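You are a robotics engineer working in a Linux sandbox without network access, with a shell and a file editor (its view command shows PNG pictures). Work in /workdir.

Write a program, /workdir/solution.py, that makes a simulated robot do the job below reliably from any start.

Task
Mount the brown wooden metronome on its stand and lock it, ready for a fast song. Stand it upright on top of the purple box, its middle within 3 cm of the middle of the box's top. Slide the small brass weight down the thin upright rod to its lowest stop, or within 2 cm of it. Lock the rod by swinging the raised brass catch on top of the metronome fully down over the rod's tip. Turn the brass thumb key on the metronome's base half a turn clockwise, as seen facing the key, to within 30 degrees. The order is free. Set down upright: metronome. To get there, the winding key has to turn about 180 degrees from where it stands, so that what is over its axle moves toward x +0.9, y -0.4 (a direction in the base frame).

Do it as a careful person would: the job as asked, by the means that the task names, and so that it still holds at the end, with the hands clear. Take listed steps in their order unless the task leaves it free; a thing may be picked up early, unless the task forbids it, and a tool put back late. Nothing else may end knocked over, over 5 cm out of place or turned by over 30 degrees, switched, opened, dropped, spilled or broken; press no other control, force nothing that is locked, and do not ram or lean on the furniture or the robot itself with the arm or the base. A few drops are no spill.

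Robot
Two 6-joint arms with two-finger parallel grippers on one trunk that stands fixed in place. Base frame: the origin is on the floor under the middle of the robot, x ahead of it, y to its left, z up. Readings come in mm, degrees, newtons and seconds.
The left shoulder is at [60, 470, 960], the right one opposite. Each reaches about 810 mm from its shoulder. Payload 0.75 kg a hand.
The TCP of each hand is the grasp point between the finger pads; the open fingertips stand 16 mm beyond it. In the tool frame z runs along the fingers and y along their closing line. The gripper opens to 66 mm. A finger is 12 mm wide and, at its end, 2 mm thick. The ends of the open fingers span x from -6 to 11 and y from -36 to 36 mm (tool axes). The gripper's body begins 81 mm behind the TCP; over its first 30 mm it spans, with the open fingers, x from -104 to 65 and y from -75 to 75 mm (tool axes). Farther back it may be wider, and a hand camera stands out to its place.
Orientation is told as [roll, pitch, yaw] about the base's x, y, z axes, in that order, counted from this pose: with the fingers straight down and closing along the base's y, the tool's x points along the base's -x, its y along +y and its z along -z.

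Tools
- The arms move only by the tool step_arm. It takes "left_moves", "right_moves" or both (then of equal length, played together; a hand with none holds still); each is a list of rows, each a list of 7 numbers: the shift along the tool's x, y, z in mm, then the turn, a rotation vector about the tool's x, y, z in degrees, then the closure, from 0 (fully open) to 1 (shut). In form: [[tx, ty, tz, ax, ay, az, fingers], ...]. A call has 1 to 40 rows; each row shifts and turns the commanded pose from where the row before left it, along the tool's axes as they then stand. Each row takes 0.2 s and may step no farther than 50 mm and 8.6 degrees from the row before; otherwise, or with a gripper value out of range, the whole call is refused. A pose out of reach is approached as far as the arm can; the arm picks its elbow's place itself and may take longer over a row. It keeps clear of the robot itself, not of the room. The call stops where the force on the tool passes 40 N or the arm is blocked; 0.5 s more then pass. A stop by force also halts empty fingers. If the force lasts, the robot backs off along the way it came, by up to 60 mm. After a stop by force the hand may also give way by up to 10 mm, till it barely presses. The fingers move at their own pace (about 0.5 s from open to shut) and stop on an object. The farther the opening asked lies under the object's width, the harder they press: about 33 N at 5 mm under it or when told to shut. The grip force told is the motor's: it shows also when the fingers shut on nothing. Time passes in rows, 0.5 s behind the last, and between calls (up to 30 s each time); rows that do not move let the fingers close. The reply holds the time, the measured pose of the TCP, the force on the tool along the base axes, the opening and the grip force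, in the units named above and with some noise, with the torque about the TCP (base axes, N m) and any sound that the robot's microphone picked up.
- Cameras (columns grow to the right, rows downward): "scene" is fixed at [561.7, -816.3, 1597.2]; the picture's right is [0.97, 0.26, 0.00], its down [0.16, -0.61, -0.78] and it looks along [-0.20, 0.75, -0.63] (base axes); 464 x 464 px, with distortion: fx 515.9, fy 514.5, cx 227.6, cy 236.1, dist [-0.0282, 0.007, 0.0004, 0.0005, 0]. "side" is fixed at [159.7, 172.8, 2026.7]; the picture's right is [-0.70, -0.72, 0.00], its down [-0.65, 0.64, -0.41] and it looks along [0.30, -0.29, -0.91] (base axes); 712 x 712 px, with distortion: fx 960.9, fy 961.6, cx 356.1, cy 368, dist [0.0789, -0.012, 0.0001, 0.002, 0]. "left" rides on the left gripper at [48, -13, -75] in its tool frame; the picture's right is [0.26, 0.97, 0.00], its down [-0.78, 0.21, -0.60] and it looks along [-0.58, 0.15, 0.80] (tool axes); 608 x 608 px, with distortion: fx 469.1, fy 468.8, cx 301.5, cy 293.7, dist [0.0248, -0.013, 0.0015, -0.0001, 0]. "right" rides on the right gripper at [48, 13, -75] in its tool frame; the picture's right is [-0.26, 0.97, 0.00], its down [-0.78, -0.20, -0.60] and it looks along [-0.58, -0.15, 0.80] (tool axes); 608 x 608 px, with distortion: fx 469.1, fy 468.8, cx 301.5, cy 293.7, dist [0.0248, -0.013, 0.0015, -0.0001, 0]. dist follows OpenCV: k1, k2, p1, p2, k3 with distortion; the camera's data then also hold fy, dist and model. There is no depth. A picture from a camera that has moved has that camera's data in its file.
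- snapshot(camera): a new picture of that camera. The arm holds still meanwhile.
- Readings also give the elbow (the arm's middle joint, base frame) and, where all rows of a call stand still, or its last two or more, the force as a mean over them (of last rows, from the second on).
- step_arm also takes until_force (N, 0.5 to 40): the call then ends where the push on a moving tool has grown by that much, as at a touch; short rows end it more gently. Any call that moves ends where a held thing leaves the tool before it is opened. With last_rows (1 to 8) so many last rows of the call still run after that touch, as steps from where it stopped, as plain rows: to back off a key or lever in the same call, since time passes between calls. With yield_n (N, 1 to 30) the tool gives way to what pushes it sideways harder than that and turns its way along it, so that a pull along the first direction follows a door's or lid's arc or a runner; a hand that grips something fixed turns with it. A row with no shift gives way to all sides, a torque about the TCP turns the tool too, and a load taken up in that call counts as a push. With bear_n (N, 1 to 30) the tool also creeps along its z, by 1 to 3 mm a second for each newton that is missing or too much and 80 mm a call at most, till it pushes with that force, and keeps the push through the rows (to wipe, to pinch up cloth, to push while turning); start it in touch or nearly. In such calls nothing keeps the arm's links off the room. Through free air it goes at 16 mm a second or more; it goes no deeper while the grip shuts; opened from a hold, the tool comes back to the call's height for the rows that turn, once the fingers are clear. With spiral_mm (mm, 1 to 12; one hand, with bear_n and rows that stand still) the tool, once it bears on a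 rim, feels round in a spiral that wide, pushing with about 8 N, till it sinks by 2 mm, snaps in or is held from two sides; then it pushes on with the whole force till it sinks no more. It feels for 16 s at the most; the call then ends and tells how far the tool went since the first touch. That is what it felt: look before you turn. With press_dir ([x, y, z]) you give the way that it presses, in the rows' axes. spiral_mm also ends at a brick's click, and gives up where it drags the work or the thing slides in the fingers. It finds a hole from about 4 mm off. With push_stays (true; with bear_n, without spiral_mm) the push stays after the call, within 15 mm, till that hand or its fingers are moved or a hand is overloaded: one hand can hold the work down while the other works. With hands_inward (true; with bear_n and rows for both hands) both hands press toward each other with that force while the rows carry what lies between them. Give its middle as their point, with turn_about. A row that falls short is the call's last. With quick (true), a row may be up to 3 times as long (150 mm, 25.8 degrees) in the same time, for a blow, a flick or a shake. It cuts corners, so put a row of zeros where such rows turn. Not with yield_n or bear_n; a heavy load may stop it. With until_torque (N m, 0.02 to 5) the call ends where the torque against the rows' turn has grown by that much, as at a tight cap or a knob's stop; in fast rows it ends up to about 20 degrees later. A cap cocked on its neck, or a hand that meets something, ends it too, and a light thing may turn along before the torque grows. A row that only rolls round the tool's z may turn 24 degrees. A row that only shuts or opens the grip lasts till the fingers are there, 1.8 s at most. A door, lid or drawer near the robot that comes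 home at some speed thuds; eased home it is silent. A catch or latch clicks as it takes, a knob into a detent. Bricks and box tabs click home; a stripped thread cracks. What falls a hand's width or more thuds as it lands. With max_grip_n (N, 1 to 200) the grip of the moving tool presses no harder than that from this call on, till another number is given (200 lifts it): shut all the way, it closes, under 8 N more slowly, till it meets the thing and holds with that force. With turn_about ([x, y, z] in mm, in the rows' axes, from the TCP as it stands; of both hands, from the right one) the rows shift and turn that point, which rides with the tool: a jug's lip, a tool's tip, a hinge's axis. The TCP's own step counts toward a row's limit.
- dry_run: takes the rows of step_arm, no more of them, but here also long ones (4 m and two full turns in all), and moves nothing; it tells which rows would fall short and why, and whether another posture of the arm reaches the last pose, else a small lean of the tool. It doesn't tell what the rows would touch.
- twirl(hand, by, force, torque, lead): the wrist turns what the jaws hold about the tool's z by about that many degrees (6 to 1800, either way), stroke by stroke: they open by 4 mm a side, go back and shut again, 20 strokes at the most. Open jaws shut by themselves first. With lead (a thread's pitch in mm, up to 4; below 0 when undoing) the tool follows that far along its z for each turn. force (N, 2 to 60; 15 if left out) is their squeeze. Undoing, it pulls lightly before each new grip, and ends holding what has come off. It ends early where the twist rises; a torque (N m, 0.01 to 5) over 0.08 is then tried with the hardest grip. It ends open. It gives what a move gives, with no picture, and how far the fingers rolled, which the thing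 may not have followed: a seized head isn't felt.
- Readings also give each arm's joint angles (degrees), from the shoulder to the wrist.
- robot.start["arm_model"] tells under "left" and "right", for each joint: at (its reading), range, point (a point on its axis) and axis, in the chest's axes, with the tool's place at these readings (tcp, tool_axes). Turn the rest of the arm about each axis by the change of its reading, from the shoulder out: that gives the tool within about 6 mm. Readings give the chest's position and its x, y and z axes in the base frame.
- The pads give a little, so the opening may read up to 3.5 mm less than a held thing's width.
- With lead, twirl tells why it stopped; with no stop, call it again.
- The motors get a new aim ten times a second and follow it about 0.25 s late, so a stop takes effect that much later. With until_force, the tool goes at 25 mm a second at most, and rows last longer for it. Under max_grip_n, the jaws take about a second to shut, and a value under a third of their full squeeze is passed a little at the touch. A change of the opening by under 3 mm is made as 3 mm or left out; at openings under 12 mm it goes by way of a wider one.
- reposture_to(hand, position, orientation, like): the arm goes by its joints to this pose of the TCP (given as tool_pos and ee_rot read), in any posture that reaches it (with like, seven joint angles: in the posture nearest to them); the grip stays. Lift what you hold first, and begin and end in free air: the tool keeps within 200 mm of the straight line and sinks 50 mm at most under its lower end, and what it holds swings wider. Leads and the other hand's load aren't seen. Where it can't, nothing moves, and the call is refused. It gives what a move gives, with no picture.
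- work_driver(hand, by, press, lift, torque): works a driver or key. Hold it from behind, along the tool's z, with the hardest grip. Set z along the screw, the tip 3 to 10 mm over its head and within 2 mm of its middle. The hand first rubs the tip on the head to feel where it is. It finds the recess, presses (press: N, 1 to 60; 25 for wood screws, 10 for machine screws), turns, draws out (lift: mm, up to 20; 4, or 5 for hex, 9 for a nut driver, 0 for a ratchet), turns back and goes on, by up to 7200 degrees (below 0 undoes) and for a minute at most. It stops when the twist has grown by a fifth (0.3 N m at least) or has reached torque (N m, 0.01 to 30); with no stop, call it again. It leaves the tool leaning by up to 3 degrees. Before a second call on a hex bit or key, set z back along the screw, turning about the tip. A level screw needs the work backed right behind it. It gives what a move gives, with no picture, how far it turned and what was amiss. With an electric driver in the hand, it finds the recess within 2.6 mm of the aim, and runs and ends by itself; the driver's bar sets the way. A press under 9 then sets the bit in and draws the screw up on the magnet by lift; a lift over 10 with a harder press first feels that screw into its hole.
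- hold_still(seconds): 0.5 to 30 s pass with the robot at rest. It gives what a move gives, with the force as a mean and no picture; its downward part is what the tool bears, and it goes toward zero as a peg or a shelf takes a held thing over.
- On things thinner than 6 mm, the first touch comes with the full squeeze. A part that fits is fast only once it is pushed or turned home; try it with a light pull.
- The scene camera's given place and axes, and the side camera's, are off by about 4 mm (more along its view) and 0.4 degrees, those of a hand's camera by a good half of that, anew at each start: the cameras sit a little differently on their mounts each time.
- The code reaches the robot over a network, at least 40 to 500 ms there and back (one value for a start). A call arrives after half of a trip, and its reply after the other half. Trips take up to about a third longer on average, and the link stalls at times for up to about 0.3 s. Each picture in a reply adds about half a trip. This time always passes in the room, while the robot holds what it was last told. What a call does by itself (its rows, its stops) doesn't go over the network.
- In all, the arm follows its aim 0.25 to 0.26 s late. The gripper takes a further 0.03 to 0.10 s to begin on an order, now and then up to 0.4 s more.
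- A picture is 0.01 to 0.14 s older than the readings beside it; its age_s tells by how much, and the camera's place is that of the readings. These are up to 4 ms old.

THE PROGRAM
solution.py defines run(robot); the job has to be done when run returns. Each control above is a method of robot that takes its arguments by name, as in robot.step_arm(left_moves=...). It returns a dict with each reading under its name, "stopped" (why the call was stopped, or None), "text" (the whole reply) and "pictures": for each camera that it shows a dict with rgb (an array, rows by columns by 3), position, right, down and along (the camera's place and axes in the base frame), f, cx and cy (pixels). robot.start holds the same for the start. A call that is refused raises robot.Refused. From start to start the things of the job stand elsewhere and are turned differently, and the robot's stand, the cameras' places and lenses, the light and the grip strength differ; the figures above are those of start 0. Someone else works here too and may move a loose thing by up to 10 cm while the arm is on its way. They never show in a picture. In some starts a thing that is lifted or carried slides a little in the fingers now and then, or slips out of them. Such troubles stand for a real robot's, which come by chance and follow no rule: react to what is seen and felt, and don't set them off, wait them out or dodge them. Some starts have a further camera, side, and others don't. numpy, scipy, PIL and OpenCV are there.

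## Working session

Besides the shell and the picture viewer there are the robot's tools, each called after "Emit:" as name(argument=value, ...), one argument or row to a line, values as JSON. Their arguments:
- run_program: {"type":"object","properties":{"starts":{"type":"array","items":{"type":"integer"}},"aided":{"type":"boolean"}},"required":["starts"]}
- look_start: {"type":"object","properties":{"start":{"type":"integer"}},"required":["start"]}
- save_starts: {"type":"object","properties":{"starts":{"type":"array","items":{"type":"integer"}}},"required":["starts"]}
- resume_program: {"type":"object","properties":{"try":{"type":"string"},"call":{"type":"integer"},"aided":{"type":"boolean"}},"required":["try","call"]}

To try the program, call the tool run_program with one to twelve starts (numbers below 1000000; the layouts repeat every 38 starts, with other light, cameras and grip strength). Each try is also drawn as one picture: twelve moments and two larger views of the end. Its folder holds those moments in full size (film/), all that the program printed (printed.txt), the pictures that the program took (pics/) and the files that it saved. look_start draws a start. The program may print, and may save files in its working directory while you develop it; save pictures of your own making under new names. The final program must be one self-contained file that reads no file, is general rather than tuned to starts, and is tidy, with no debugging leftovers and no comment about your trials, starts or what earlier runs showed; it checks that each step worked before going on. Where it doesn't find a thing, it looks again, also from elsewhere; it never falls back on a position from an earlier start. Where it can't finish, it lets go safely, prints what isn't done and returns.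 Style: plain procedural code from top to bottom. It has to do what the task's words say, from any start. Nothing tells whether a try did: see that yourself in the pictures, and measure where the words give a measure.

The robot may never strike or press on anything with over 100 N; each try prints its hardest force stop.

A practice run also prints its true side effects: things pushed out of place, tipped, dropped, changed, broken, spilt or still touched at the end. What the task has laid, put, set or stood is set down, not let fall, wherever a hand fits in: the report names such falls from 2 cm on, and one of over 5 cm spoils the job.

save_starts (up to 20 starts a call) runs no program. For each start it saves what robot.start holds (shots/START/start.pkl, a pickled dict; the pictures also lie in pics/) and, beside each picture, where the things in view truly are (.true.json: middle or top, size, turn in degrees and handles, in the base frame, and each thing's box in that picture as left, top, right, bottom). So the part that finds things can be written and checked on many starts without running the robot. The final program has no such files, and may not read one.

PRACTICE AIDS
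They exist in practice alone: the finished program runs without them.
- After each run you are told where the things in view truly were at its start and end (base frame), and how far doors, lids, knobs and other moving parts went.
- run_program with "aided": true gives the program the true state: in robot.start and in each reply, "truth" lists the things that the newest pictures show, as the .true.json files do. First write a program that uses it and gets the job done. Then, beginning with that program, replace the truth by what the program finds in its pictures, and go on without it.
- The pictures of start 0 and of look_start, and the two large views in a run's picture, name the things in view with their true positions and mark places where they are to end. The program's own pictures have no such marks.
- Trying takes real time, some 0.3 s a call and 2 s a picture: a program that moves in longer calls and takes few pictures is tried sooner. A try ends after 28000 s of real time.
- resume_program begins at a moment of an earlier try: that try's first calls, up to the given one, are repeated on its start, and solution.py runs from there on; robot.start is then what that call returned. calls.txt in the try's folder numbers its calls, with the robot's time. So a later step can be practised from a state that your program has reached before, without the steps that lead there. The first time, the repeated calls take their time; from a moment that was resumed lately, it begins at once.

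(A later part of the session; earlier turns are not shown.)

```bash
cd /workdir && cat src/c_vision.py
```

```text
# ---------------------------------------------------------------- shapes

BLOCK_EDGES = np.array([(a, a | b) for a in range(8) for b in (1, 2, 4) if not a & b])
BLOCK_FACES = np.array([(0, 4, 2), (1, 3, 5), (0, 1, 4), (2, 6, 3), (0, 2, 1), (4, 5, 6)])
FINGER_HULL = [(-4, -1, 17), (10, -1, 17), (-4, 4, 17), (10, 4, 17), (-25, 2, -48), (-25, 20, -48),
               (22, 28, -48), (26, 2, -48)]
FINGER_OUTLINE = [((-1.26, -0.36, 16), (8.03, -0.36, 16)), ((-1.26, -0.36, 16), (-19.72, 4.75, -35)),
                  ((8.03, 3.0, 16), (18.69, 23.96, -35))]


def block(x, y, z, top_x=None):
    """The corners of a block, which tapers to top_x if that is given."""
    return np.array([((top_x if k and top_x else x)[i], y[j], z[k])
                     for k in (0, 1) for j in (0, 1) for i in (0, 1)], float)


def metronome_parts(weight=153.0, catch=80.0, key=0.0, rod=0.0):
    """The blocks of the metronome, for a height of the weight and angles of catch, key and rod."""
    swing = shift(0, 0, 55) @ turn("y", rod) @ shift(0, 0, -55)
    hinge = shift(*CATCH_HINGE) @ turn("x", -catch)
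    return {
        "base": block((-54.5, 54.5), (-44.3, 44.3), (0, 59.8)),
        "tower": block((-49.3, 49.3), (-14.4, 39.7), (59.8, 220.3), (-14.6, 14.6)),
        "scale": block((-11.4, 11.4), (-15.0, -13), (74.4, 206.8)),
        "rod": carried(swing, block((-2.2, 2.2), (-27.5, -26), (61, 215))),
        "weight": carried(swing, block((-9.3, 9.3), (-33.7, -22.5), (weight - 8.3, weight + 7.7))),
        "key": carried(shift(*KEY_AXLE) @ turn("y", key), block((-13.5, 13.5), (-72.5, -57), (-2.7, 2.7))),
        "catch": carried(hinge, block((-8.2, 8.2), (-35, 0), (-0.5, 2.3))),
        "left prong": carried(hinge, block((-7.5, -3.8), (-24, -13), (-14.5, -0.5))),
        "right prong": carried(hinge, block((3.8, 7.5), (-24, -13), (-14.5, -0.5))),
    }


def box_parts():
    x, y, z = BOX_SIZE
    return {"box": block((-x / 2, x / 2), (-y / 2, y / 2), (0, z))}


def shape(parts, names=None):
    """The edges of the named parts, and the face planes of all parts, which may hide them."""
    solids = np.array(list(parts.values()))
    corner = solids[:, BLOCK_FACES]
    normal = np.cross(corner[:, :, 1] - corner[:, :, 0], corner[:, :, 2] - corner[:, :, 0])
    normal /= norm(normal, axis=2, keepdims=True)
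    blocks = np.array([parts[name] for name in names or parts])
    return {"blocks": blocks, "edges": blocks[:, BLOCK_EDGES].reshape(-1, 2, 3), "normal": normal,
            "offset": (normal * corner[:, :, 0]).sum(2), "slack": 0.6}


def hidden(model, points, eye):
    """Which points the model's solids hide from the eye."""
    if "normal" not in model:
        return np.zeros(len(points), bool)
    depth = np.einsum("sfk,pk->psf", model["normal"], points) - model["offset"] + 0.3
    rate = np.einsum("sfk,pk->psf", model["normal"], eye - points)
    cross = -depth / np.where(abs(rate) < 1e-9, 1e-9, rate)
    return (np.where(rate < 0, cross, 0).max(2) < np.where(rate >= 0, cross, 1).min(2)).any(1)


# ---------------------------------------------------------------- pictures

def camera_pose(picture):
    u, _, v = np.linalg.svd(np.c_[picture["right"], picture["down"], picture["along"]])
    pose = shift(*picture["position"])
    pose[:3, :3] = u @ v
    return pose


def prepared(picture, eye):
    """A picture with its gradients; eye is the camera's pose in the frame in which poses are wanted."""
    smooth = cv2.GaussianBlur(np.asarray(picture["rgb"], np.float32), (0, 0), 1.0)
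    logs = np.log(smooth + 12)
    free = np.zeros(smooth.shape[:2], np.uint8)
    free[4:-4, 4:-4] = 1
    return {"rgb": smooth, "gx": cv2.Sobel(logs, -1, 1, 0) / 8, "gy": cv2.Sobel(logs, -1, 0, 1) / 8,
            "free": free, "eye": eye, "from_base": inv(eye), "maps": {},
            "focal": np.array([picture["f"], picture.get("fy", picture["f"])]),
            "centre": np.array([picture["cx"], picture["cy"]]), "dist": picture.get("dist", np.zeros(5))}


def pixels(view, pose, points):
    p = carried(view["from_base"] @ pose, points)
    xy = np.clip(p[..., :2] / np.maximum(p[..., 2:], 1), -20, 20)
    x, y = np.moveaxis(np.clip(xy, -0.8, 0.8), -1, 0)
    k1, k2, p1, p2, k3 = view["dist"]
    r = x * x + y * y
    bend = np.stack([2 * p1 * x * y + p2 * (r + 2 * x * x), p1 * (r + 2 * y * y) + 2 * p2 * x * y], -1)
    return (xy * (1 + r * (k1 + r * (k2 + r * k3)))[..., None] + bend) * view["focal"] + view["centre"]


def ground_point(view, pixel, z):
    """Where the ray through a pixel meets the height z."""
    flat = cv2.undistortPoints(((pixel - view["centre"]) / view["focal"]).reshape(1, 1, 2), np.eye(3),
                               np.asarray(view["dist"], float)).ravel()
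    ray, origin = view["eye"][:3, :3] @ np.r_[flat, 1], view["eye"][:3, 3]
    return origin + ray * (z - origin[2]) / min(ray[2], -1e-3)


def read(image, places):
    places = places.astype(np.float32)
    return cv2.remap(image, places[..., 0], places[..., 1], cv2.INTER_LINEAR)


def silhouette(view, pose, blocks):
    mask = np.zeros_like(view["free"])
    for corners in blocks:
        cv2.fillConvexPoly(mask, cv2.convexHull(pixels(view, pose, corners).round().astype(np.int32)), 1)
    return mask


def ignore(view, pose, blocks, margin):
    """Leave what these blocks cover out of all fits."""
    view["free"] &= 1 - cv2.dilate(silhouette(view, pose, blocks), np.ones((2 * margin + 1,) * 2))
    view["maps"] = {}


def ignore_arm(view, arm):
    centres, radii = arm_balls(arm["hand"], joints_of(arm))
    centres = np.r_[centres, np.linspace(shoulder(arm["hand"]), centres[-7], 7)]
    sizes = (np.r_[radii, np.full(7, 45)] + 10) * view["focal"][0] / np.maximum(carried(view["from_base"], centres)[:, 2], 100)
    for (x, y), size in zip(pixels(view, np.eye(4), centres), sizes):
        cv2.circle(view["free"], (int(x), int(y)), int(size), 0, -1)


def purple(view):
    r, g, b = np.moveaxis(view["rgb"], 2, 0)
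    return (b > 1.12 * g + 2) & (r > 1.05 * g) & (b > 0.55 * r)


def wooden(view):
    r, g, b = np.moveaxis(view["rgb"], 2, 0)
    return (r > 1.12 * g) & (g > 0.92 * b) & (r > 1.25 * b)


# ---------------------------------------------------------------- fitting a shape to a picture's edges

def edge_pieces(view, pose, model, length):
    """The model's visible edges, cut into pieces of about that many pixels."""
    edges = model["edges"]
    ends = pixels(view, pose, edges)
    span = np.minimum(norm(ends[:, 1] - ends[:, 0], axis=1), 1500)
    count = np.where(span < length / 4, 0, np.maximum(1, np.round(span / length))).astype(int)
    edge = np.repeat(np.arange(len(edges)), count)
    index = np.arange(len(edge)) - np.repeat(np.cumsum(count) - count, count)
    share = np.c_[index + 0.1, index + 0.9] / count[edge, None]
    pieces = edges[edge, :1] + share[..., None] * (edges[edge, 1:] - edges[edge, :1])
    eye = (inv(pose) @ view["eye"])[:3, 3]
    return pieces[~hidden(model, pieces.reshape(-1, 3), eye).reshape(-1, 2).any(1)]


def edge_maps(view, shrink, pad):
    """For twelve directions, how clearly an edge of that direction passes near each pixel."""
    if (shrink, pad) not in view["maps"]:
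        gx, gy, free = (cv2.resize(view[name], None, fx=1 / shrink, fy=1 / shrink, interpolation=cv2.INTER_AREA)
                        for name in ("gx", "gy", "free"))
        xx, yy, xy = (gx * gx).mean(2), (gy * gy).mean(2), (gx * gy).mean(2)
        maps = []
        for angle in np.arange(12) * math.pi / 6:
            match = np.maximum(0, ((xx - yy) * math.cos(angle) + 2 * xy * math.sin(angle)) / (xx + yy + 1e-9))
            clear = cv2.dilate(match ** 3 * (xx + yy) / (xx + yy + 0.025 ** 2), np.ones((3, 3)))
            clear = cv2.GaussianBlur(clear, (0, 0), 1.0)
            clear = np.where(free > 0, clear - cv2.blur(clear, (25, 25)), 0.05)
            maps.append(np.pad(clear, pad, constant_values=0.05).astype(np.float32))
        view["maps"][shrink, pad] = maps
    return view["maps"][shrink, pad]


def best_slide(view, pose, model, reach, shrink):
    """Slide the model's outline over the picture: the best score and its shift in pixels."""
    r = int(reach / shrink)
    maps = edge_maps(view, shrink, 2 * r)
    ends = pixels(view, pose, edge_pieces(view, pose, model, 4 * shrink + 2))
    along = ends[:, 1] - ends[:, 0]
    direction = np.round(np.arctan2(along[:, 1], along[:, 0]) / math.pi * 12 + 6).astype(int) % 12
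    corner = np.round((ends.mean(1) + 0.5) / shrink - 0.5).astype(int) + r
    length = norm(along, axis=1).astype(np.float32)
    total = np.zeros((2 * r + 1, 2 * r + 1), np.float32)
    for (x, y), d, w in zip(corner, direction, length):
        if 0 <= x < maps[0].shape[1] - 2 * r and 0 <= y < maps[0].shape[0] - 2 * r:
            total += maps[d][y:y + 2 * r + 1, x:x + 2 * r + 1] * w
    y, x = np.unravel_index(total.argmax(), total.shape)
    return total[y, x] / max(length.sum(), 1), np.array([x - r, y - r]) * shrink


def nearest_edges(view, pose, pieces, reach):
    """For each piece: its normal, the distance to the picture's edge, that edge's clearness, the length seen."""
    ends = pixels(view, pose, pieces)
    along = ends[:, 1] - ends[:, 0]
    length = np.maximum(norm(along, axis=1), 1e-6)
    normal = np.c_[-along[:, 1], along[:, 0]] / length[:, None]
    offsets = np.arange(-reach - 1, reach + 1.1, 0.5)
    line = ends[:, :1] + np.linspace(0, 1, 6)[:, None] * along[:, None]
    grid = (line[:, :, None] + offsets[:, None] * normal[:, None, None]).reshape(len(pieces), -1, 2)
    slope = read(view["gx"], grid) * normal[:, :1, None] + read(view["gy"], grid) * normal[:, 1:, None]
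    strength = np.sqrt((slope.reshape(len(pieces), 6, -1, 3).mean(1) ** 2).mean(2))
    clear = strength ** 2 / (strength ** 2 + 0.02 ** 2)
    peak = (strength[:, 1:-1] >= strength[:, :-2]) & (strength[:, 1:-1] > strength[:, 2:])
    merit = peak * (clear * strength ** 0.3)[:, 1:-1] * np.exp(-(offsets[1:-1] / reach) ** 2)
    rows, best = np.arange(len(pieces)), merit.argmax(1) + 1
    before, top, after = (strength[rows, best + i] for i in (-1, 0, 1))
    seen = read(view["free"], ends).min(1) > 0
    found = seen & (merit.max(1) > 0)
    distance = offsets[best] + 0.25 * (before - after) / np.minimum(before - 2 * top + after, -1e-9)
    return normal, np.where(found, distance, 0), clear[rows, best] * found, length * seen


def refine(view, pose, model, spread, reaches=(10, 7, 5, 4, 3, 3), length=20, expected=None):
    """Draw the model onto the picture's edges; spread is the covariance of its six axes about the expected pose.

    Returns the pose with its covariance, the share of the visible outline that lies on edges, and that
    length in pixels.
    """
    expected, stiffness = pose if expected is None else expected, inv(spread)
    nudges = [stepped(d) for d in 0.1 * np.eye(6)]
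    for reach in reaches:
        pieces = edge_pieces(view, pose, model, length)
        if len(pieces) < 4:
            return {"pose": pose, "spread": spread, "share": 0.0, "length": 0.0}
        normal, distance, clear, seen = nearest_edges(view, pose, pieces, reach)
        middle = pieces.mean(1)
        here = pixels(view, pose, middle)
        slope = np.stack([((pixels(view, pose @ n, middle) - here) * normal).sum(1) / 0.1 for n in nudges], 1)
        noise = 1 + model.get("slack", 0) * view["focal"][0] / norm(carried(view["from_base"] @ pose, middle), axis=1)
        step, pull = np.zeros(6), stiffness @ step_between(expected, pose)
        for _ in range(6):
            w = clear * seen / length / (noise * (1 + ((distance - slope @ step) / (0.3 * reach * noise ** 0.5)) ** 2)) ** 2
            firmness = slope.T @ (w[:, None] * slope) + stiffness
            step = np.linalg.solve(firmness, slope.T @ (w * distance) - pull)
        pose = pose @ stepped(step)
    matched = (seen * clear * np.exp(-((distance - slope @ step) / (1.7 * noise ** 0.5)) ** 2)).sum()
    return {"pose": pose, "spread": inv(firmness), "share": matched / max(seen.sum(), 1), "length": matched}


def spreads(*deviations):
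    return np.diag(np.square(deviations, dtype=float))


def rough_poses(view, guess, model, reach):
    """The likeliest poses of a model whose outline lies within reach pixels of the guess."""
    middle = carried(view["from_base"] @ guess, model["blocks"].mean((0, 1)))
    ray = middle / norm(middle)
    starts = []
    for roll in (-6, -3, 0, 3, 6):
        for scale in (0.92, 1, 1.08):
            moved = shift(*(middle * scale)) @ stepped(np.r_[0, 0, 0, ray * roll]) @ shift(*-middle)
            score, slide = best_slide(view, view["eye"] @ moved @ view["from_base"] @ guess, model, reach, 4)
            aim = ray / max(ray[2], 0.3) + np.r_[slide / view["focal"], 0]
            swing = stepped(np.r_[0, 0, 0, np.degrees(np.cross(ray, aim / norm(aim)))])
            starts.append((score, view["eye"] @ swing @ moved @ view["from_base"] @ guess))
    return [guess] + [pose for _, pose in sorted(starts, key=lambda s: -s[0])[:5]]


def search_table(views, model, colour, z, places, yaws, spread, slop=0.2):
    """The best upright pose at height z within spread of one of the places, judged in all the views.

    The cameras may be turned by about slop degrees from how they are told.
    """
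    top = model["blocks"][..., 2].max()
    starts = []
    for view in views:
        found = []
        reach = spread * view["focal"][0] / norm(view["eye"][:3, 3] - np.r_[np.mean(places, 0), z])
        for x, y in places:
            for yaw in yaws:
                pose = standing(x, y, z, yaw)
                score, slide = best_slide(view, pose, model, reach, 2)
                point = ground_point(view, pixels(view, pose, (0, 0, top / 3)) + slide, z + top / 3)
                found.append((score, standing(point[0], point[1], z, yaw)))
        starts += [pose for _, pose in sorted(found, key=lambda s: -s[0])[:16]]
    best = {"score": -1.0}
    masks = [colour(view) for view in views]
    for pose in starts:
        fits = []
        for view, mask in zip(views, masks):
            fit = refine(view, pose, model, spreads(30, 30, 7.5 * slop, slop, slop, 10), (6, 4, 3, 2, 2), 10)
            inside = (silhouette(view, fit["pose"], model["blocks"]) & view["free"]) > 0
            whole = read(view["free"], pixels(view, fit["pose"], model["blocks"])).mean()
            score = fit["share"] * min(1, (mask & inside).sum() / (0.6 * inside.sum() + 1)) * min(1, whole / 0.7)
            fits.append((score, fit["pose"]))
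        weight = np.array([score for score, _ in fits]) ** 6 + 1e-12
        score = 0.5 * (max(s for s, _ in fits) + np.mean([s for s, _ in fits]))
        if score > best["score"]:
            mean = np.average([p for _, p in fits], 0, weight)
            best = {"score": score, "pose": standing(mean[0, 3], mean[1, 3], z, yaw_of(mean))}
    return best



# ---------------------------------------------------------------- the hands' cameras

def on_both_fingers(points, gap):
    points = np.asarray(points, float) + (0, gap / 2, 0)
    return np.array([points, points * (1, -1, 1)])


def fit_mount(picture, told):
    """Where the camera truly sits on the hand, from the outline of the open fingers."""
    view = prepared(picture, told)
    model = {"edges": on_both_fingers(FINGER_OUTLINE, 66).reshape(-1, 2, 3)}
    fits = [refine(view, shift(*start), model, spreads(2, 1.5, 2.5, 0.2, 0.2, 0.2), (14, 9, 6, 4, 3, 3))
            for start in np.r_[np.zeros((1, 3)), 3 * np.eye(3), -3 * np.eye(3)]]
    best = max(fits, key=lambda fit: fit["share"] - 0.003 * norm(fit["pose"][:3, 3]))
    return {"mount": inv(best["pose"]) @ told, "share": best["share"]}


def hand_view(arm):
    """A new picture from the hand, with its fingers left out."""
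    picture = arm["robot"].snapshot(camera=arm["hand"])["pictures"][arm["hand"]]
    take_pose(arm, camera_pose(picture) @ inv(arm["told mount"]))
    if arm["gap"] > 65 and arm["camera"]["share"] < 0.9:
        arm["camera"] = max(arm["camera"], fit_mount(picture, arm["told mount"]), key=lambda fit: fit["share"])
    view = prepared(picture, pose_of(arm) @ arm["camera"]["mount"])
    ignore(view, pose_of(arm), on_both_fingers(FINGER_HULL, arm["gap"]), 3)
    return view


# ---------------------------------------------------------------- what is believed
# One Kalman filter holds the offsets of both arms' joint readings, the places (x, y, z, yaw) of the two
# things, and the error (x, y) that each fixed camera makes in all places alike.

SLOTS = {"left": slice(0, 6), "right": slice(6, 12), "metronome": slice(12, 16), "box": slice(16, 20),
         "scene": slice(20, 22), "side": slice(22, 24)}
FIRST_SPREAD = spreads(*(1.0, 1.1, 1.3, 2.7, 2.0, 3.0) * 2, *(500, 500, 1, 180) * 2, 9, 9, 5, 5)
LOOSE = spreads(40, 40, 0, 12)
RESTARTS = np.array([(0, 0, 4, 0), (0, 0, 9, 0), (0, 0, 0, 3), (0, 0, 0, 7), (6, 0, 0, 0), (0, 6, 0, 0)])


def place_of(job, name):
    return standing(*job["mean"][SLOTS[name]])


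def believe(job, name, pose, mm, deg):
    """Start afresh with a thing's place."""
    slot = SLOTS[name]
    job["mean"][slot] = *pose[:3, 3], yaw_of(pose)
    job["spread"][slot], job["spread"][:, slot] = 0, 0
    job["spread"][slot, slot] = spreads(mm, mm, 0.7, deg)


def doubt(job, name, mm, deg):
    job["spread"][SLOTS[name], SLOTS[name]] += spreads(mm, mm, 0, deg)


def confirm(job, camera, name, found):
    """Learn from a fixed camera's fit of a thing, if it agrees with what is believed; tells whether it does."""
    slope = np.zeros((3, len(job["mean"])))
    slope[:, SLOTS[name]], slope[:, SLOTS[camera]] = np.eye(4)[[0, 1, 3]], np.eye(3, 2)
    miss = np.r_[found["pose"][:2, 3], yaw_of(found["pose"])] - slope @ job["mean"]
    miss[2] = wrap(miss[2], 180 if name == "box" else 360)
    firmness = inv(slope @ job["spread"] @ slope.T + spreads(4.5, 4.5, 3))
    if found["score"] < 0.5 or miss @ firmness @ miss > 20:
        return False
    gain = job["spread"] @ slope.T @ firmness
    job["mean"] += gain @ miss
    job["spread"] -= gain @ slope @ job["spread"]
    return True


def sensitivity(job, arm, name):
    """How the thing's apparent pose depends on the filter's values, and the covariance of all other errors."""
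    tool, thing, place = pose_of(arm), place_of(job, name), job["mean"][SLOTS[name]]
    slope = np.zeros((6, len(job["mean"])))
    slope[:, SLOTS[arm["hand"]]] = np.transpose(
        [step_between(thing, tool @ inv(tool_pose(arm["hand"], joints_of(arm) + d)) @ thing) for d in 0.01 * np.eye(6)])
    slope[:, SLOTS[name]] = np.transpose([step_between(thing, standing(*(place + d))) for d in 0.01 * np.eye(4)])
    other = np.transpose([step_between(thing, tool @ stepped(d) @ inv(tool) @ thing) for d in 0.01 * np.eye(6)])
    return 100 * slope, 1e4 * other @ spreads(1.3, 1.3, 1.3, 0.4, 0.4, 0.4) @ other.T


def sight(job, arm, view, name, model):
    """Fit a thing in a hand's picture and learn from it; returns its pose as that hand sees it, or None.

    The thing is taken either to be where it is believed to be, or to have been moved.
    """
    guess, tool = place_of(job, name), pose_of(arm)
    slope, noise = sensitivity(job, arm, name)

    def attempt(start, moved):
        prior = job["spread"].copy()
        prior[SLOTS[name], SLOTS[name]] += moved * LOOSE
        spread = slope @ prior @ slope.T + noise
        fit = refine(view, start, model, spread, expected=guess)
        step = step_between(guess, fit["pose"])
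        merit = (1.2 - 0.2 * moved) * fit["length"] * fit["share"] / (1 + (step @ inv(spread) @ step / 50) ** 2)
        return dict(fit, merit=merit, moved=moved, prior=prior, before=spread, step=step)

    fits = [attempt(start, moved) for start in rough_poses(view, guess, model, 100) for moved in (0, 1)]
    fit = max(fits, key=lambda f: f["merit"])
    fits += [attempt(fit["pose"] @ standing(*sign * nudge), fit["moved"]) for nudge in RESTARTS for sign in (-1, 1)]
    fit = max(fits, key=lambda f: f["merit"])
    view["fit"] = fit
    if fit["share"] < 0.6 or fit["length"] < 400:
        return None
    gain = fit["prior"] @ slope.T @ inv(fit["before"])
    job["mean"] += gain @ fit["step"]
    job["spread"][:] = fit["prior"] - gain @ (fit["before"] - fit["spread"]) @ gain.T
    view["eye"] = pose_of(arm) @ inv(tool) @ view["eye"]
    view["from_base"] = inv(view["eye"])
    return pose_of(arm) @ inv(tool) @ fit["pose"]


# ---------------------------------------------------------------- reading the movable parts

BRASS_PARTS = {"weight": (("weight",), np.arange(WEIGHT_LOWEST - 4, 202, 2)),
               "catch": (("catch", "left prong", "right prong"), np.arange(-4, 85, 4)),
               "key": (("key",), np.arange(-90, 90, 5))}


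def outline_match(view, pose, model, reach=3):
    """The length of the model's outline that lies on edges, and its whole visible length."""
    pieces = edge_pieces(view, pose, model, 10)
    if len(pieces) == 0:
        return 0.0, 0.0
    _, distance, clear, seen = nearest_edges(view, pose, pieces, reach)
    return (seen * clear * np.exp(-(1.5 * distance / reach) ** 2)).sum(), seen.sum()


def gauge(view, pose, state, name):
    """The height or angle of a brass part, from its colour and outline; None if the picture doesn't tell."""
    names, values = BRASS_PARTS[name]
    case = silhouette(view, pose, [metronome_parts()[part] for part in ("base", "tower")]) > 0
    free = view["free"] > 0
    if not (case & free).any():
        return None
    yellow = np.log((view["rgb"][..., 1] + 4) / (view["rgb"][..., 2] + 4))
    brass = np.clip((yellow - np.median(yellow[case & free]) - 0.1) / 0.3, 0, 1)
    if (inv(pose) @ view["eye"])[1, 3] > -15:
        free &= ~case
    rows = []
    for value in values:
        model = shape(metronome_parts(**dict(state, **{name: value})), names)
        whole = silhouette(view, pose, model["blocks"]) > 0
        inside = read(view["free"], pixels(view, pose, model["blocks"])).mean()
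        rows.append((brass[whole & free].sum(), (whole & free).sum(), *outline_match(view, pose, model), inside))
    colour, area, matched, length, inside = np.transpose(rows)
    score = (colour - 0.4 * area) / (area.max() + 1) + (matched - 0.3 * length) / (length.max() + 1)
    best = score.argmax()
    view["gauge"] = name, values[best], score[best], colour[best] / (area[best] + 1), area[best], matched[best] / (length[best] + 1), inside[best], score[best] - score[abs(values - values[best]) > 12].max()
    if inside[best] < 0.7 or area.max() < 150 or colour[best] < 0.4 * area[best] - 40 or matched[best] < 0.35 * length[best] - 10:
        return None
    return float(values[best])


def rod_angle(view, pose, state):
    """How far the rod leans, from its outline."""
    def match(angle):
        return outline_match(view, pose, shape(metronome_parts(**dict(state, rod=angle)), ("rod", "weight")), 2)[0]

    rough = max(np.arange(-28, 28.1, 0.25), key=match)
    return max(rough + np.arange(-0.25, 0.26, 0.05), key=match)
```

```bash
cd /workdir && cat src/d_plan.py
```

```text
# ---------------------------------------------------------------- the hand's ways, in the metronome's frame
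# Each way begins with a far and a near place from which the hand's camera looks. At azimuth 0 the hand
# comes from the front, at 180 from behind.

def fingertip(y, z, pitch, azimuth=0):
    """Tool pose with the lowest corner of the fingertips at y, z in the rod's plane."""
    return shift(0, y, z) @ aimed(90 + azimuth, pitch) @ shift(-8, 0, -16)


def around(distance, z, pitch, azimuth):
    """Tool pose with the fingertips that far short of the tower's middle."""
    return shift(0, TOWER_MIDDLE, 0) @ turn("z", azimuth) @ fingertip(-distance, z, pitch)


def grasp_way(pitch, azimuth):
    """Takes the tower over the metronome's centre of mass."""
    last = {0: 11.5, 90: 3, 180: -8.5}[abs(azimuth)]
    return [around(distance, z, pitch, azimuth)
            for distance, z in ((155, 100 + 1.8 * pitch), (80, 143 + pitch), (42, 181), (last, 179))]


def weight_way(pitch, azimuth=0):
    """Straddles the rod between the weight and the catch, and comes down on the weight."""
    stops = (-140, 100 + 1.8 * pitch), (-75, 135 + pitch), (-42, 171), (-28.5, 170), (-28.5, WEIGHT_LOWEST - 2)
    return [fingertip(y, z, pitch, azimuth) for y, z in stops]


def catch_way(pitch, azimuth):
    """Comes down behind the raised catch and follows it through its arc."""
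    stops = (8, 274), (8, 251), (-8, 249), (-18, 243), (-25, 232), (-27.5, 224), (-27.5, 218)
    return [around(distance, z, pitch, azimuth) for distance, z in ((155, 110 + 1.8 * pitch), (95, 195 + 0.7 * pitch), (70, 274))] \
        + [fingertip(y, z, pitch, azimuth) for y, z in stops]


def key_pose(y, angle):
    """Level tool on the key's axle, its fingers lying flat on a key that stands at this angle."""
    return shift(KEY_AXLE[0], y, KEY_AXLE[2]) @ aimed(90, 0, angle - 90)


def key_way(start, end):
    return [key_pose(y, start) for y in (-185, -140, -71)] + [key_pose(-71, a) for a in np.linspace(start, end, 7)[1:]] \
        + [key_pose(-140, end)]


def carry_way(start, goal, box):
    """The poses of the carried metronome: low over the table, and just clear of the box where that is near."""
    length, swing = level_distance(start, goal), wrap(yaw_of(goal) - yaw_of(start))
    shares = np.linspace(0, 1, 2 + int(max(length / 40, abs(swing) / 15)))
    poses = [standing(*(start[:3, 3] + s * (goal[:3, 3] - start[:3, 3])), yaw_of(start) + s * swing) for s in shares]
    for pose in poses:
        pose[2, 3] = TABLE_Z + 20 + (BOX_SIZE[2] + 5) * np.clip((260 - level_distance(pose, box)) / 80, 0, 1)
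    return poses


# ---------------------------------------------------------------- planning

def obstacles_for(hand, metronome, box, touching=False):
    """What an arm has to keep clear of: the box, the other arm, the room's sides, the table's far part."""
    far = max(metronome[0, 3], box[0, 3]) + 140
    blocks = [(box, (-48, -75, 0), (48, 75, 65)), (shift(0, 470 * MIRROR[hand], 0), (-60, -80, 900), (400, 80, 1500)),
              (np.eye(4), (-999, 660, 0), (2000, 999, 2000)), (np.eye(4), (-999, -999, 0), (2000, -660, 2000)),
              (np.eye(4), (far, -999, 0), (2000, 999, TABLE_Z + 130))]
    if not touching:
        blocks += [(metronome, (-55, -75, 0), (55, 45, 60)), (metronome, (-45, -45, 60), (45, 40, 262))]
    return [(pose, np.array(low), np.array(high)) for pose, low, high in blocks]


def ease(hand, poses, obstacles=None):
    """How easily an arm follows these poses (up to 1; under 0 it can't), and its posture at the first.

    An empty hand has obstacles, and goes the same way back. A stretched arm is hard to draw in, the more so
    with a load, because the friction of shoulder and elbow then reads as a large force.
    """
    best = -1, None
    for first in postures(hand, poses[0]):
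        path = joint_path(hand, poses, first)
        if path is None:
            continue
        path = np.array(path)
        span = 2 * 303 * np.cos(np.radians(path[:, 2] - ELBOW_BEND) / 2)
        margins = [1, (np.minimum(path - JOINT_LIMITS[:, 0], JOINT_LIMITS[:, 1] - path).min() - 5) / 15,
                   (path[:, 2].min() - 36) / 24, (span.min() - 170) / 60, (abs(path[:, 4]).min() - 8) / 12]
        if obstacles is None:
            change = np.diff(path[:-1], axis=0)
            margins += list((path[:-2, 2][(change[:, 1] < 0) & (change[:, 2] > 0)] - 56) / 16)
        elif min(margins) > 0:
            margins += [(path[:, 2].min() - 44) / 18, (min(clearance(hand, q, obstacles) for q in path) - 2) / 10]
        score = min(margins) - abs(path[:, 3]).max() / 2000
        best = max(best, (score, path[0]), key=lambda b: b[0])
    return best


def cost_of(step):
    return 0.5 + 2 * (1 - step["score"]) ** 2 + 0.7 / step["score"]


def ways_for(kind, key_turn):
    """The ways to do a kind of step, each under its pitch and azimuth, with how well it suits."""
    if kind == "key":
        return {(0, 0): (key_way(*key_turn), 1)}
    steep, any_pitch = (40, 30, 50, 20), (30, 20, 40, 10, 50, 0)
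    make, sides = {
        "catch": (catch_way, {0: (1, steep), 45: (0.85, steep), 90: (0.8, steep + (10, 0)), 135: (0.8, steep),
                              180: (0.8, steep)}),
        "weight": (weight_way, {0: (1, (30, 20, 37, 10))}),
        "carry": (grasp_way, {0: (1, any_pitch), 90: (0.75, any_pitch), 180: (1, any_pitch)})}[kind]
    return {(pitch, wrap(sign * azimuth)): (make(pitch, sign * azimuth), merit - 0.02 * rank)
            for azimuth, (merit, pitches) in sides.items() for sign in (-1, 1) for rank, pitch in enumerate(pitches)}


def offers(kind, ways, metronome, box, failures):
    """The steps of one kind that an arm can do on the metronome in this pose, the easiest first."""
    found = []
    for hand in HANDS:
        obstacles = obstacles_for(hand, metronome, box, True)[kind == "key":]
        for angles, (way, merit) in ways.items():
            score, joints = ease(hand, [metronome @ pose for pose in way], obstacles)
            if score > 0:
                name = kind, hand, *angles
                found.append({"kind": kind, "hand": hand, "name": name, "way": way, "joints": joints,
                              "score": score * merit * 0.6 ** failures.count(name)})
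    return sorted(found, key=cost_of)


def footprints_clash(metronome, box):
    corners = (-55, -75, 0), (55, -75, 0), (55, 45, 0), (-55, 45, 0)
    rim = np.concatenate([np.linspace(a, b, 8) for a, b in zip(corners, corners[1:] + corners[:1])])
    return (abs(carried(inv(box) @ metronome, rim)[:, :2]) < np.array(BOX_SIZE[:2]) / 2 + 20).all(1).any()


def resting_places(metronome, box):
    """Where the metronome stands, and where it may be put: on the box, or on the table between the two."""
    (x, y), (box_x, box_y) = metronome[:2, 3], box[:2, 3]
    nearest = min(x, box_x, TABLE_NEAREST)
    spots = [(x, y)] + [(a, b) for a in (nearest, nearest + 70) if a < max(x, box_x)
                        for b in np.linspace(y, box_y, 2 + int(abs(box_y - y) / 80))]
    places = [metronome]
    for yaw in yaw_of(metronome) + np.arange(0, 360, 15):
        places.append(standing(box_x, box_y, TABLE_Z + BOX_SIZE[2], yaw))
        relays = [] if is_raised(metronome) else [standing(*spot, TABLE_Z, yaw) for spot in spots]
        places += [relay for relay in relays if not footprints_clash(relay, box)]
    return places


def carry_ease(step, start, goal, box):
    path = [start] + carry_way(start, goal, box) + [goal]
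    return ease(step["hand"], [pose @ step["way"][-1] for pose in path])[0]


def plan(metronome, box, todo, key_turn, failures):
    """The cheapest list of steps that does what is left; the metronome may be set down and taken anew on the way.

    The catch comes first, since it only closes over a rod that stands upright, and the key comes last, since
    a wound metronome swings unless it is locked.
    """
    ways = {kind: ways_for(kind, key_turn) for kind in ("catch", "weight", "key", "carry")}
    places, known = resting_places(metronome, box), {}

    def possible(kind, place):
        if (kind, place) not in known:
            known[kind, place] = offers(kind, ways[kind], places[place], box, failures)
        return known[kind, place]

    if "catch" in todo and possible("catch", 0):
        return possible("catch", 0)[:1]
    queue, done, order = [(0, 0, 0, tuple(todo), [])], set(), itertools.count(1)
    while queue:
        cost, _, place, left, steps = heapq.heappop(queue)
        last = steps[-1] if steps else {}
        if (place, left) in done:
            continue
        if "goal" in last and not last["weighed"]:
            score = min(last["score"], carry_ease(last, last["start"], last["goal"], box))
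            if score > 0:
                weighed = dict(last, score=score, weighed=True)
                heapq.heappush(queue, (cost + cost_of(weighed) - cost_of(last), next(order), place, left, steps[:-1] + [weighed]))
            continue
        if not left:
            return steps
        done.add((place, left))
        here = places[place]
        moves = [(step, place, left[0], 0) for step in possible(left[0], place)[:1] if left[0] != "carry"]
        grips = {step["name"]: step for step in possible("carry", place)}
        for goal, there in list(enumerate(places))[1:]:
            if is_raised(there) or not is_raised(here):
                extra = 1.5 + abs(wrap(yaw_of(there) - yaw_of(here))) / 300 + level_distance(here, there) / 1000
                moves += [(dict(grips[end["name"]], score=min(grips[end["name"]]["score"], end["score"]), start=here, goal=there, weighed=False),
                           goal, "carry" if is_raised(there) else None, extra)
                          for end in possible("carry", goal) if end["name"] in grips]
        for step, goal, finished, extra in moves:
            rest = tuple(kind for kind in left if kind != finished)
            heapq.heappush(queue, (cost + cost_of(step) + extra, next(order), goal, rest, steps + [step]))
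    return None
```

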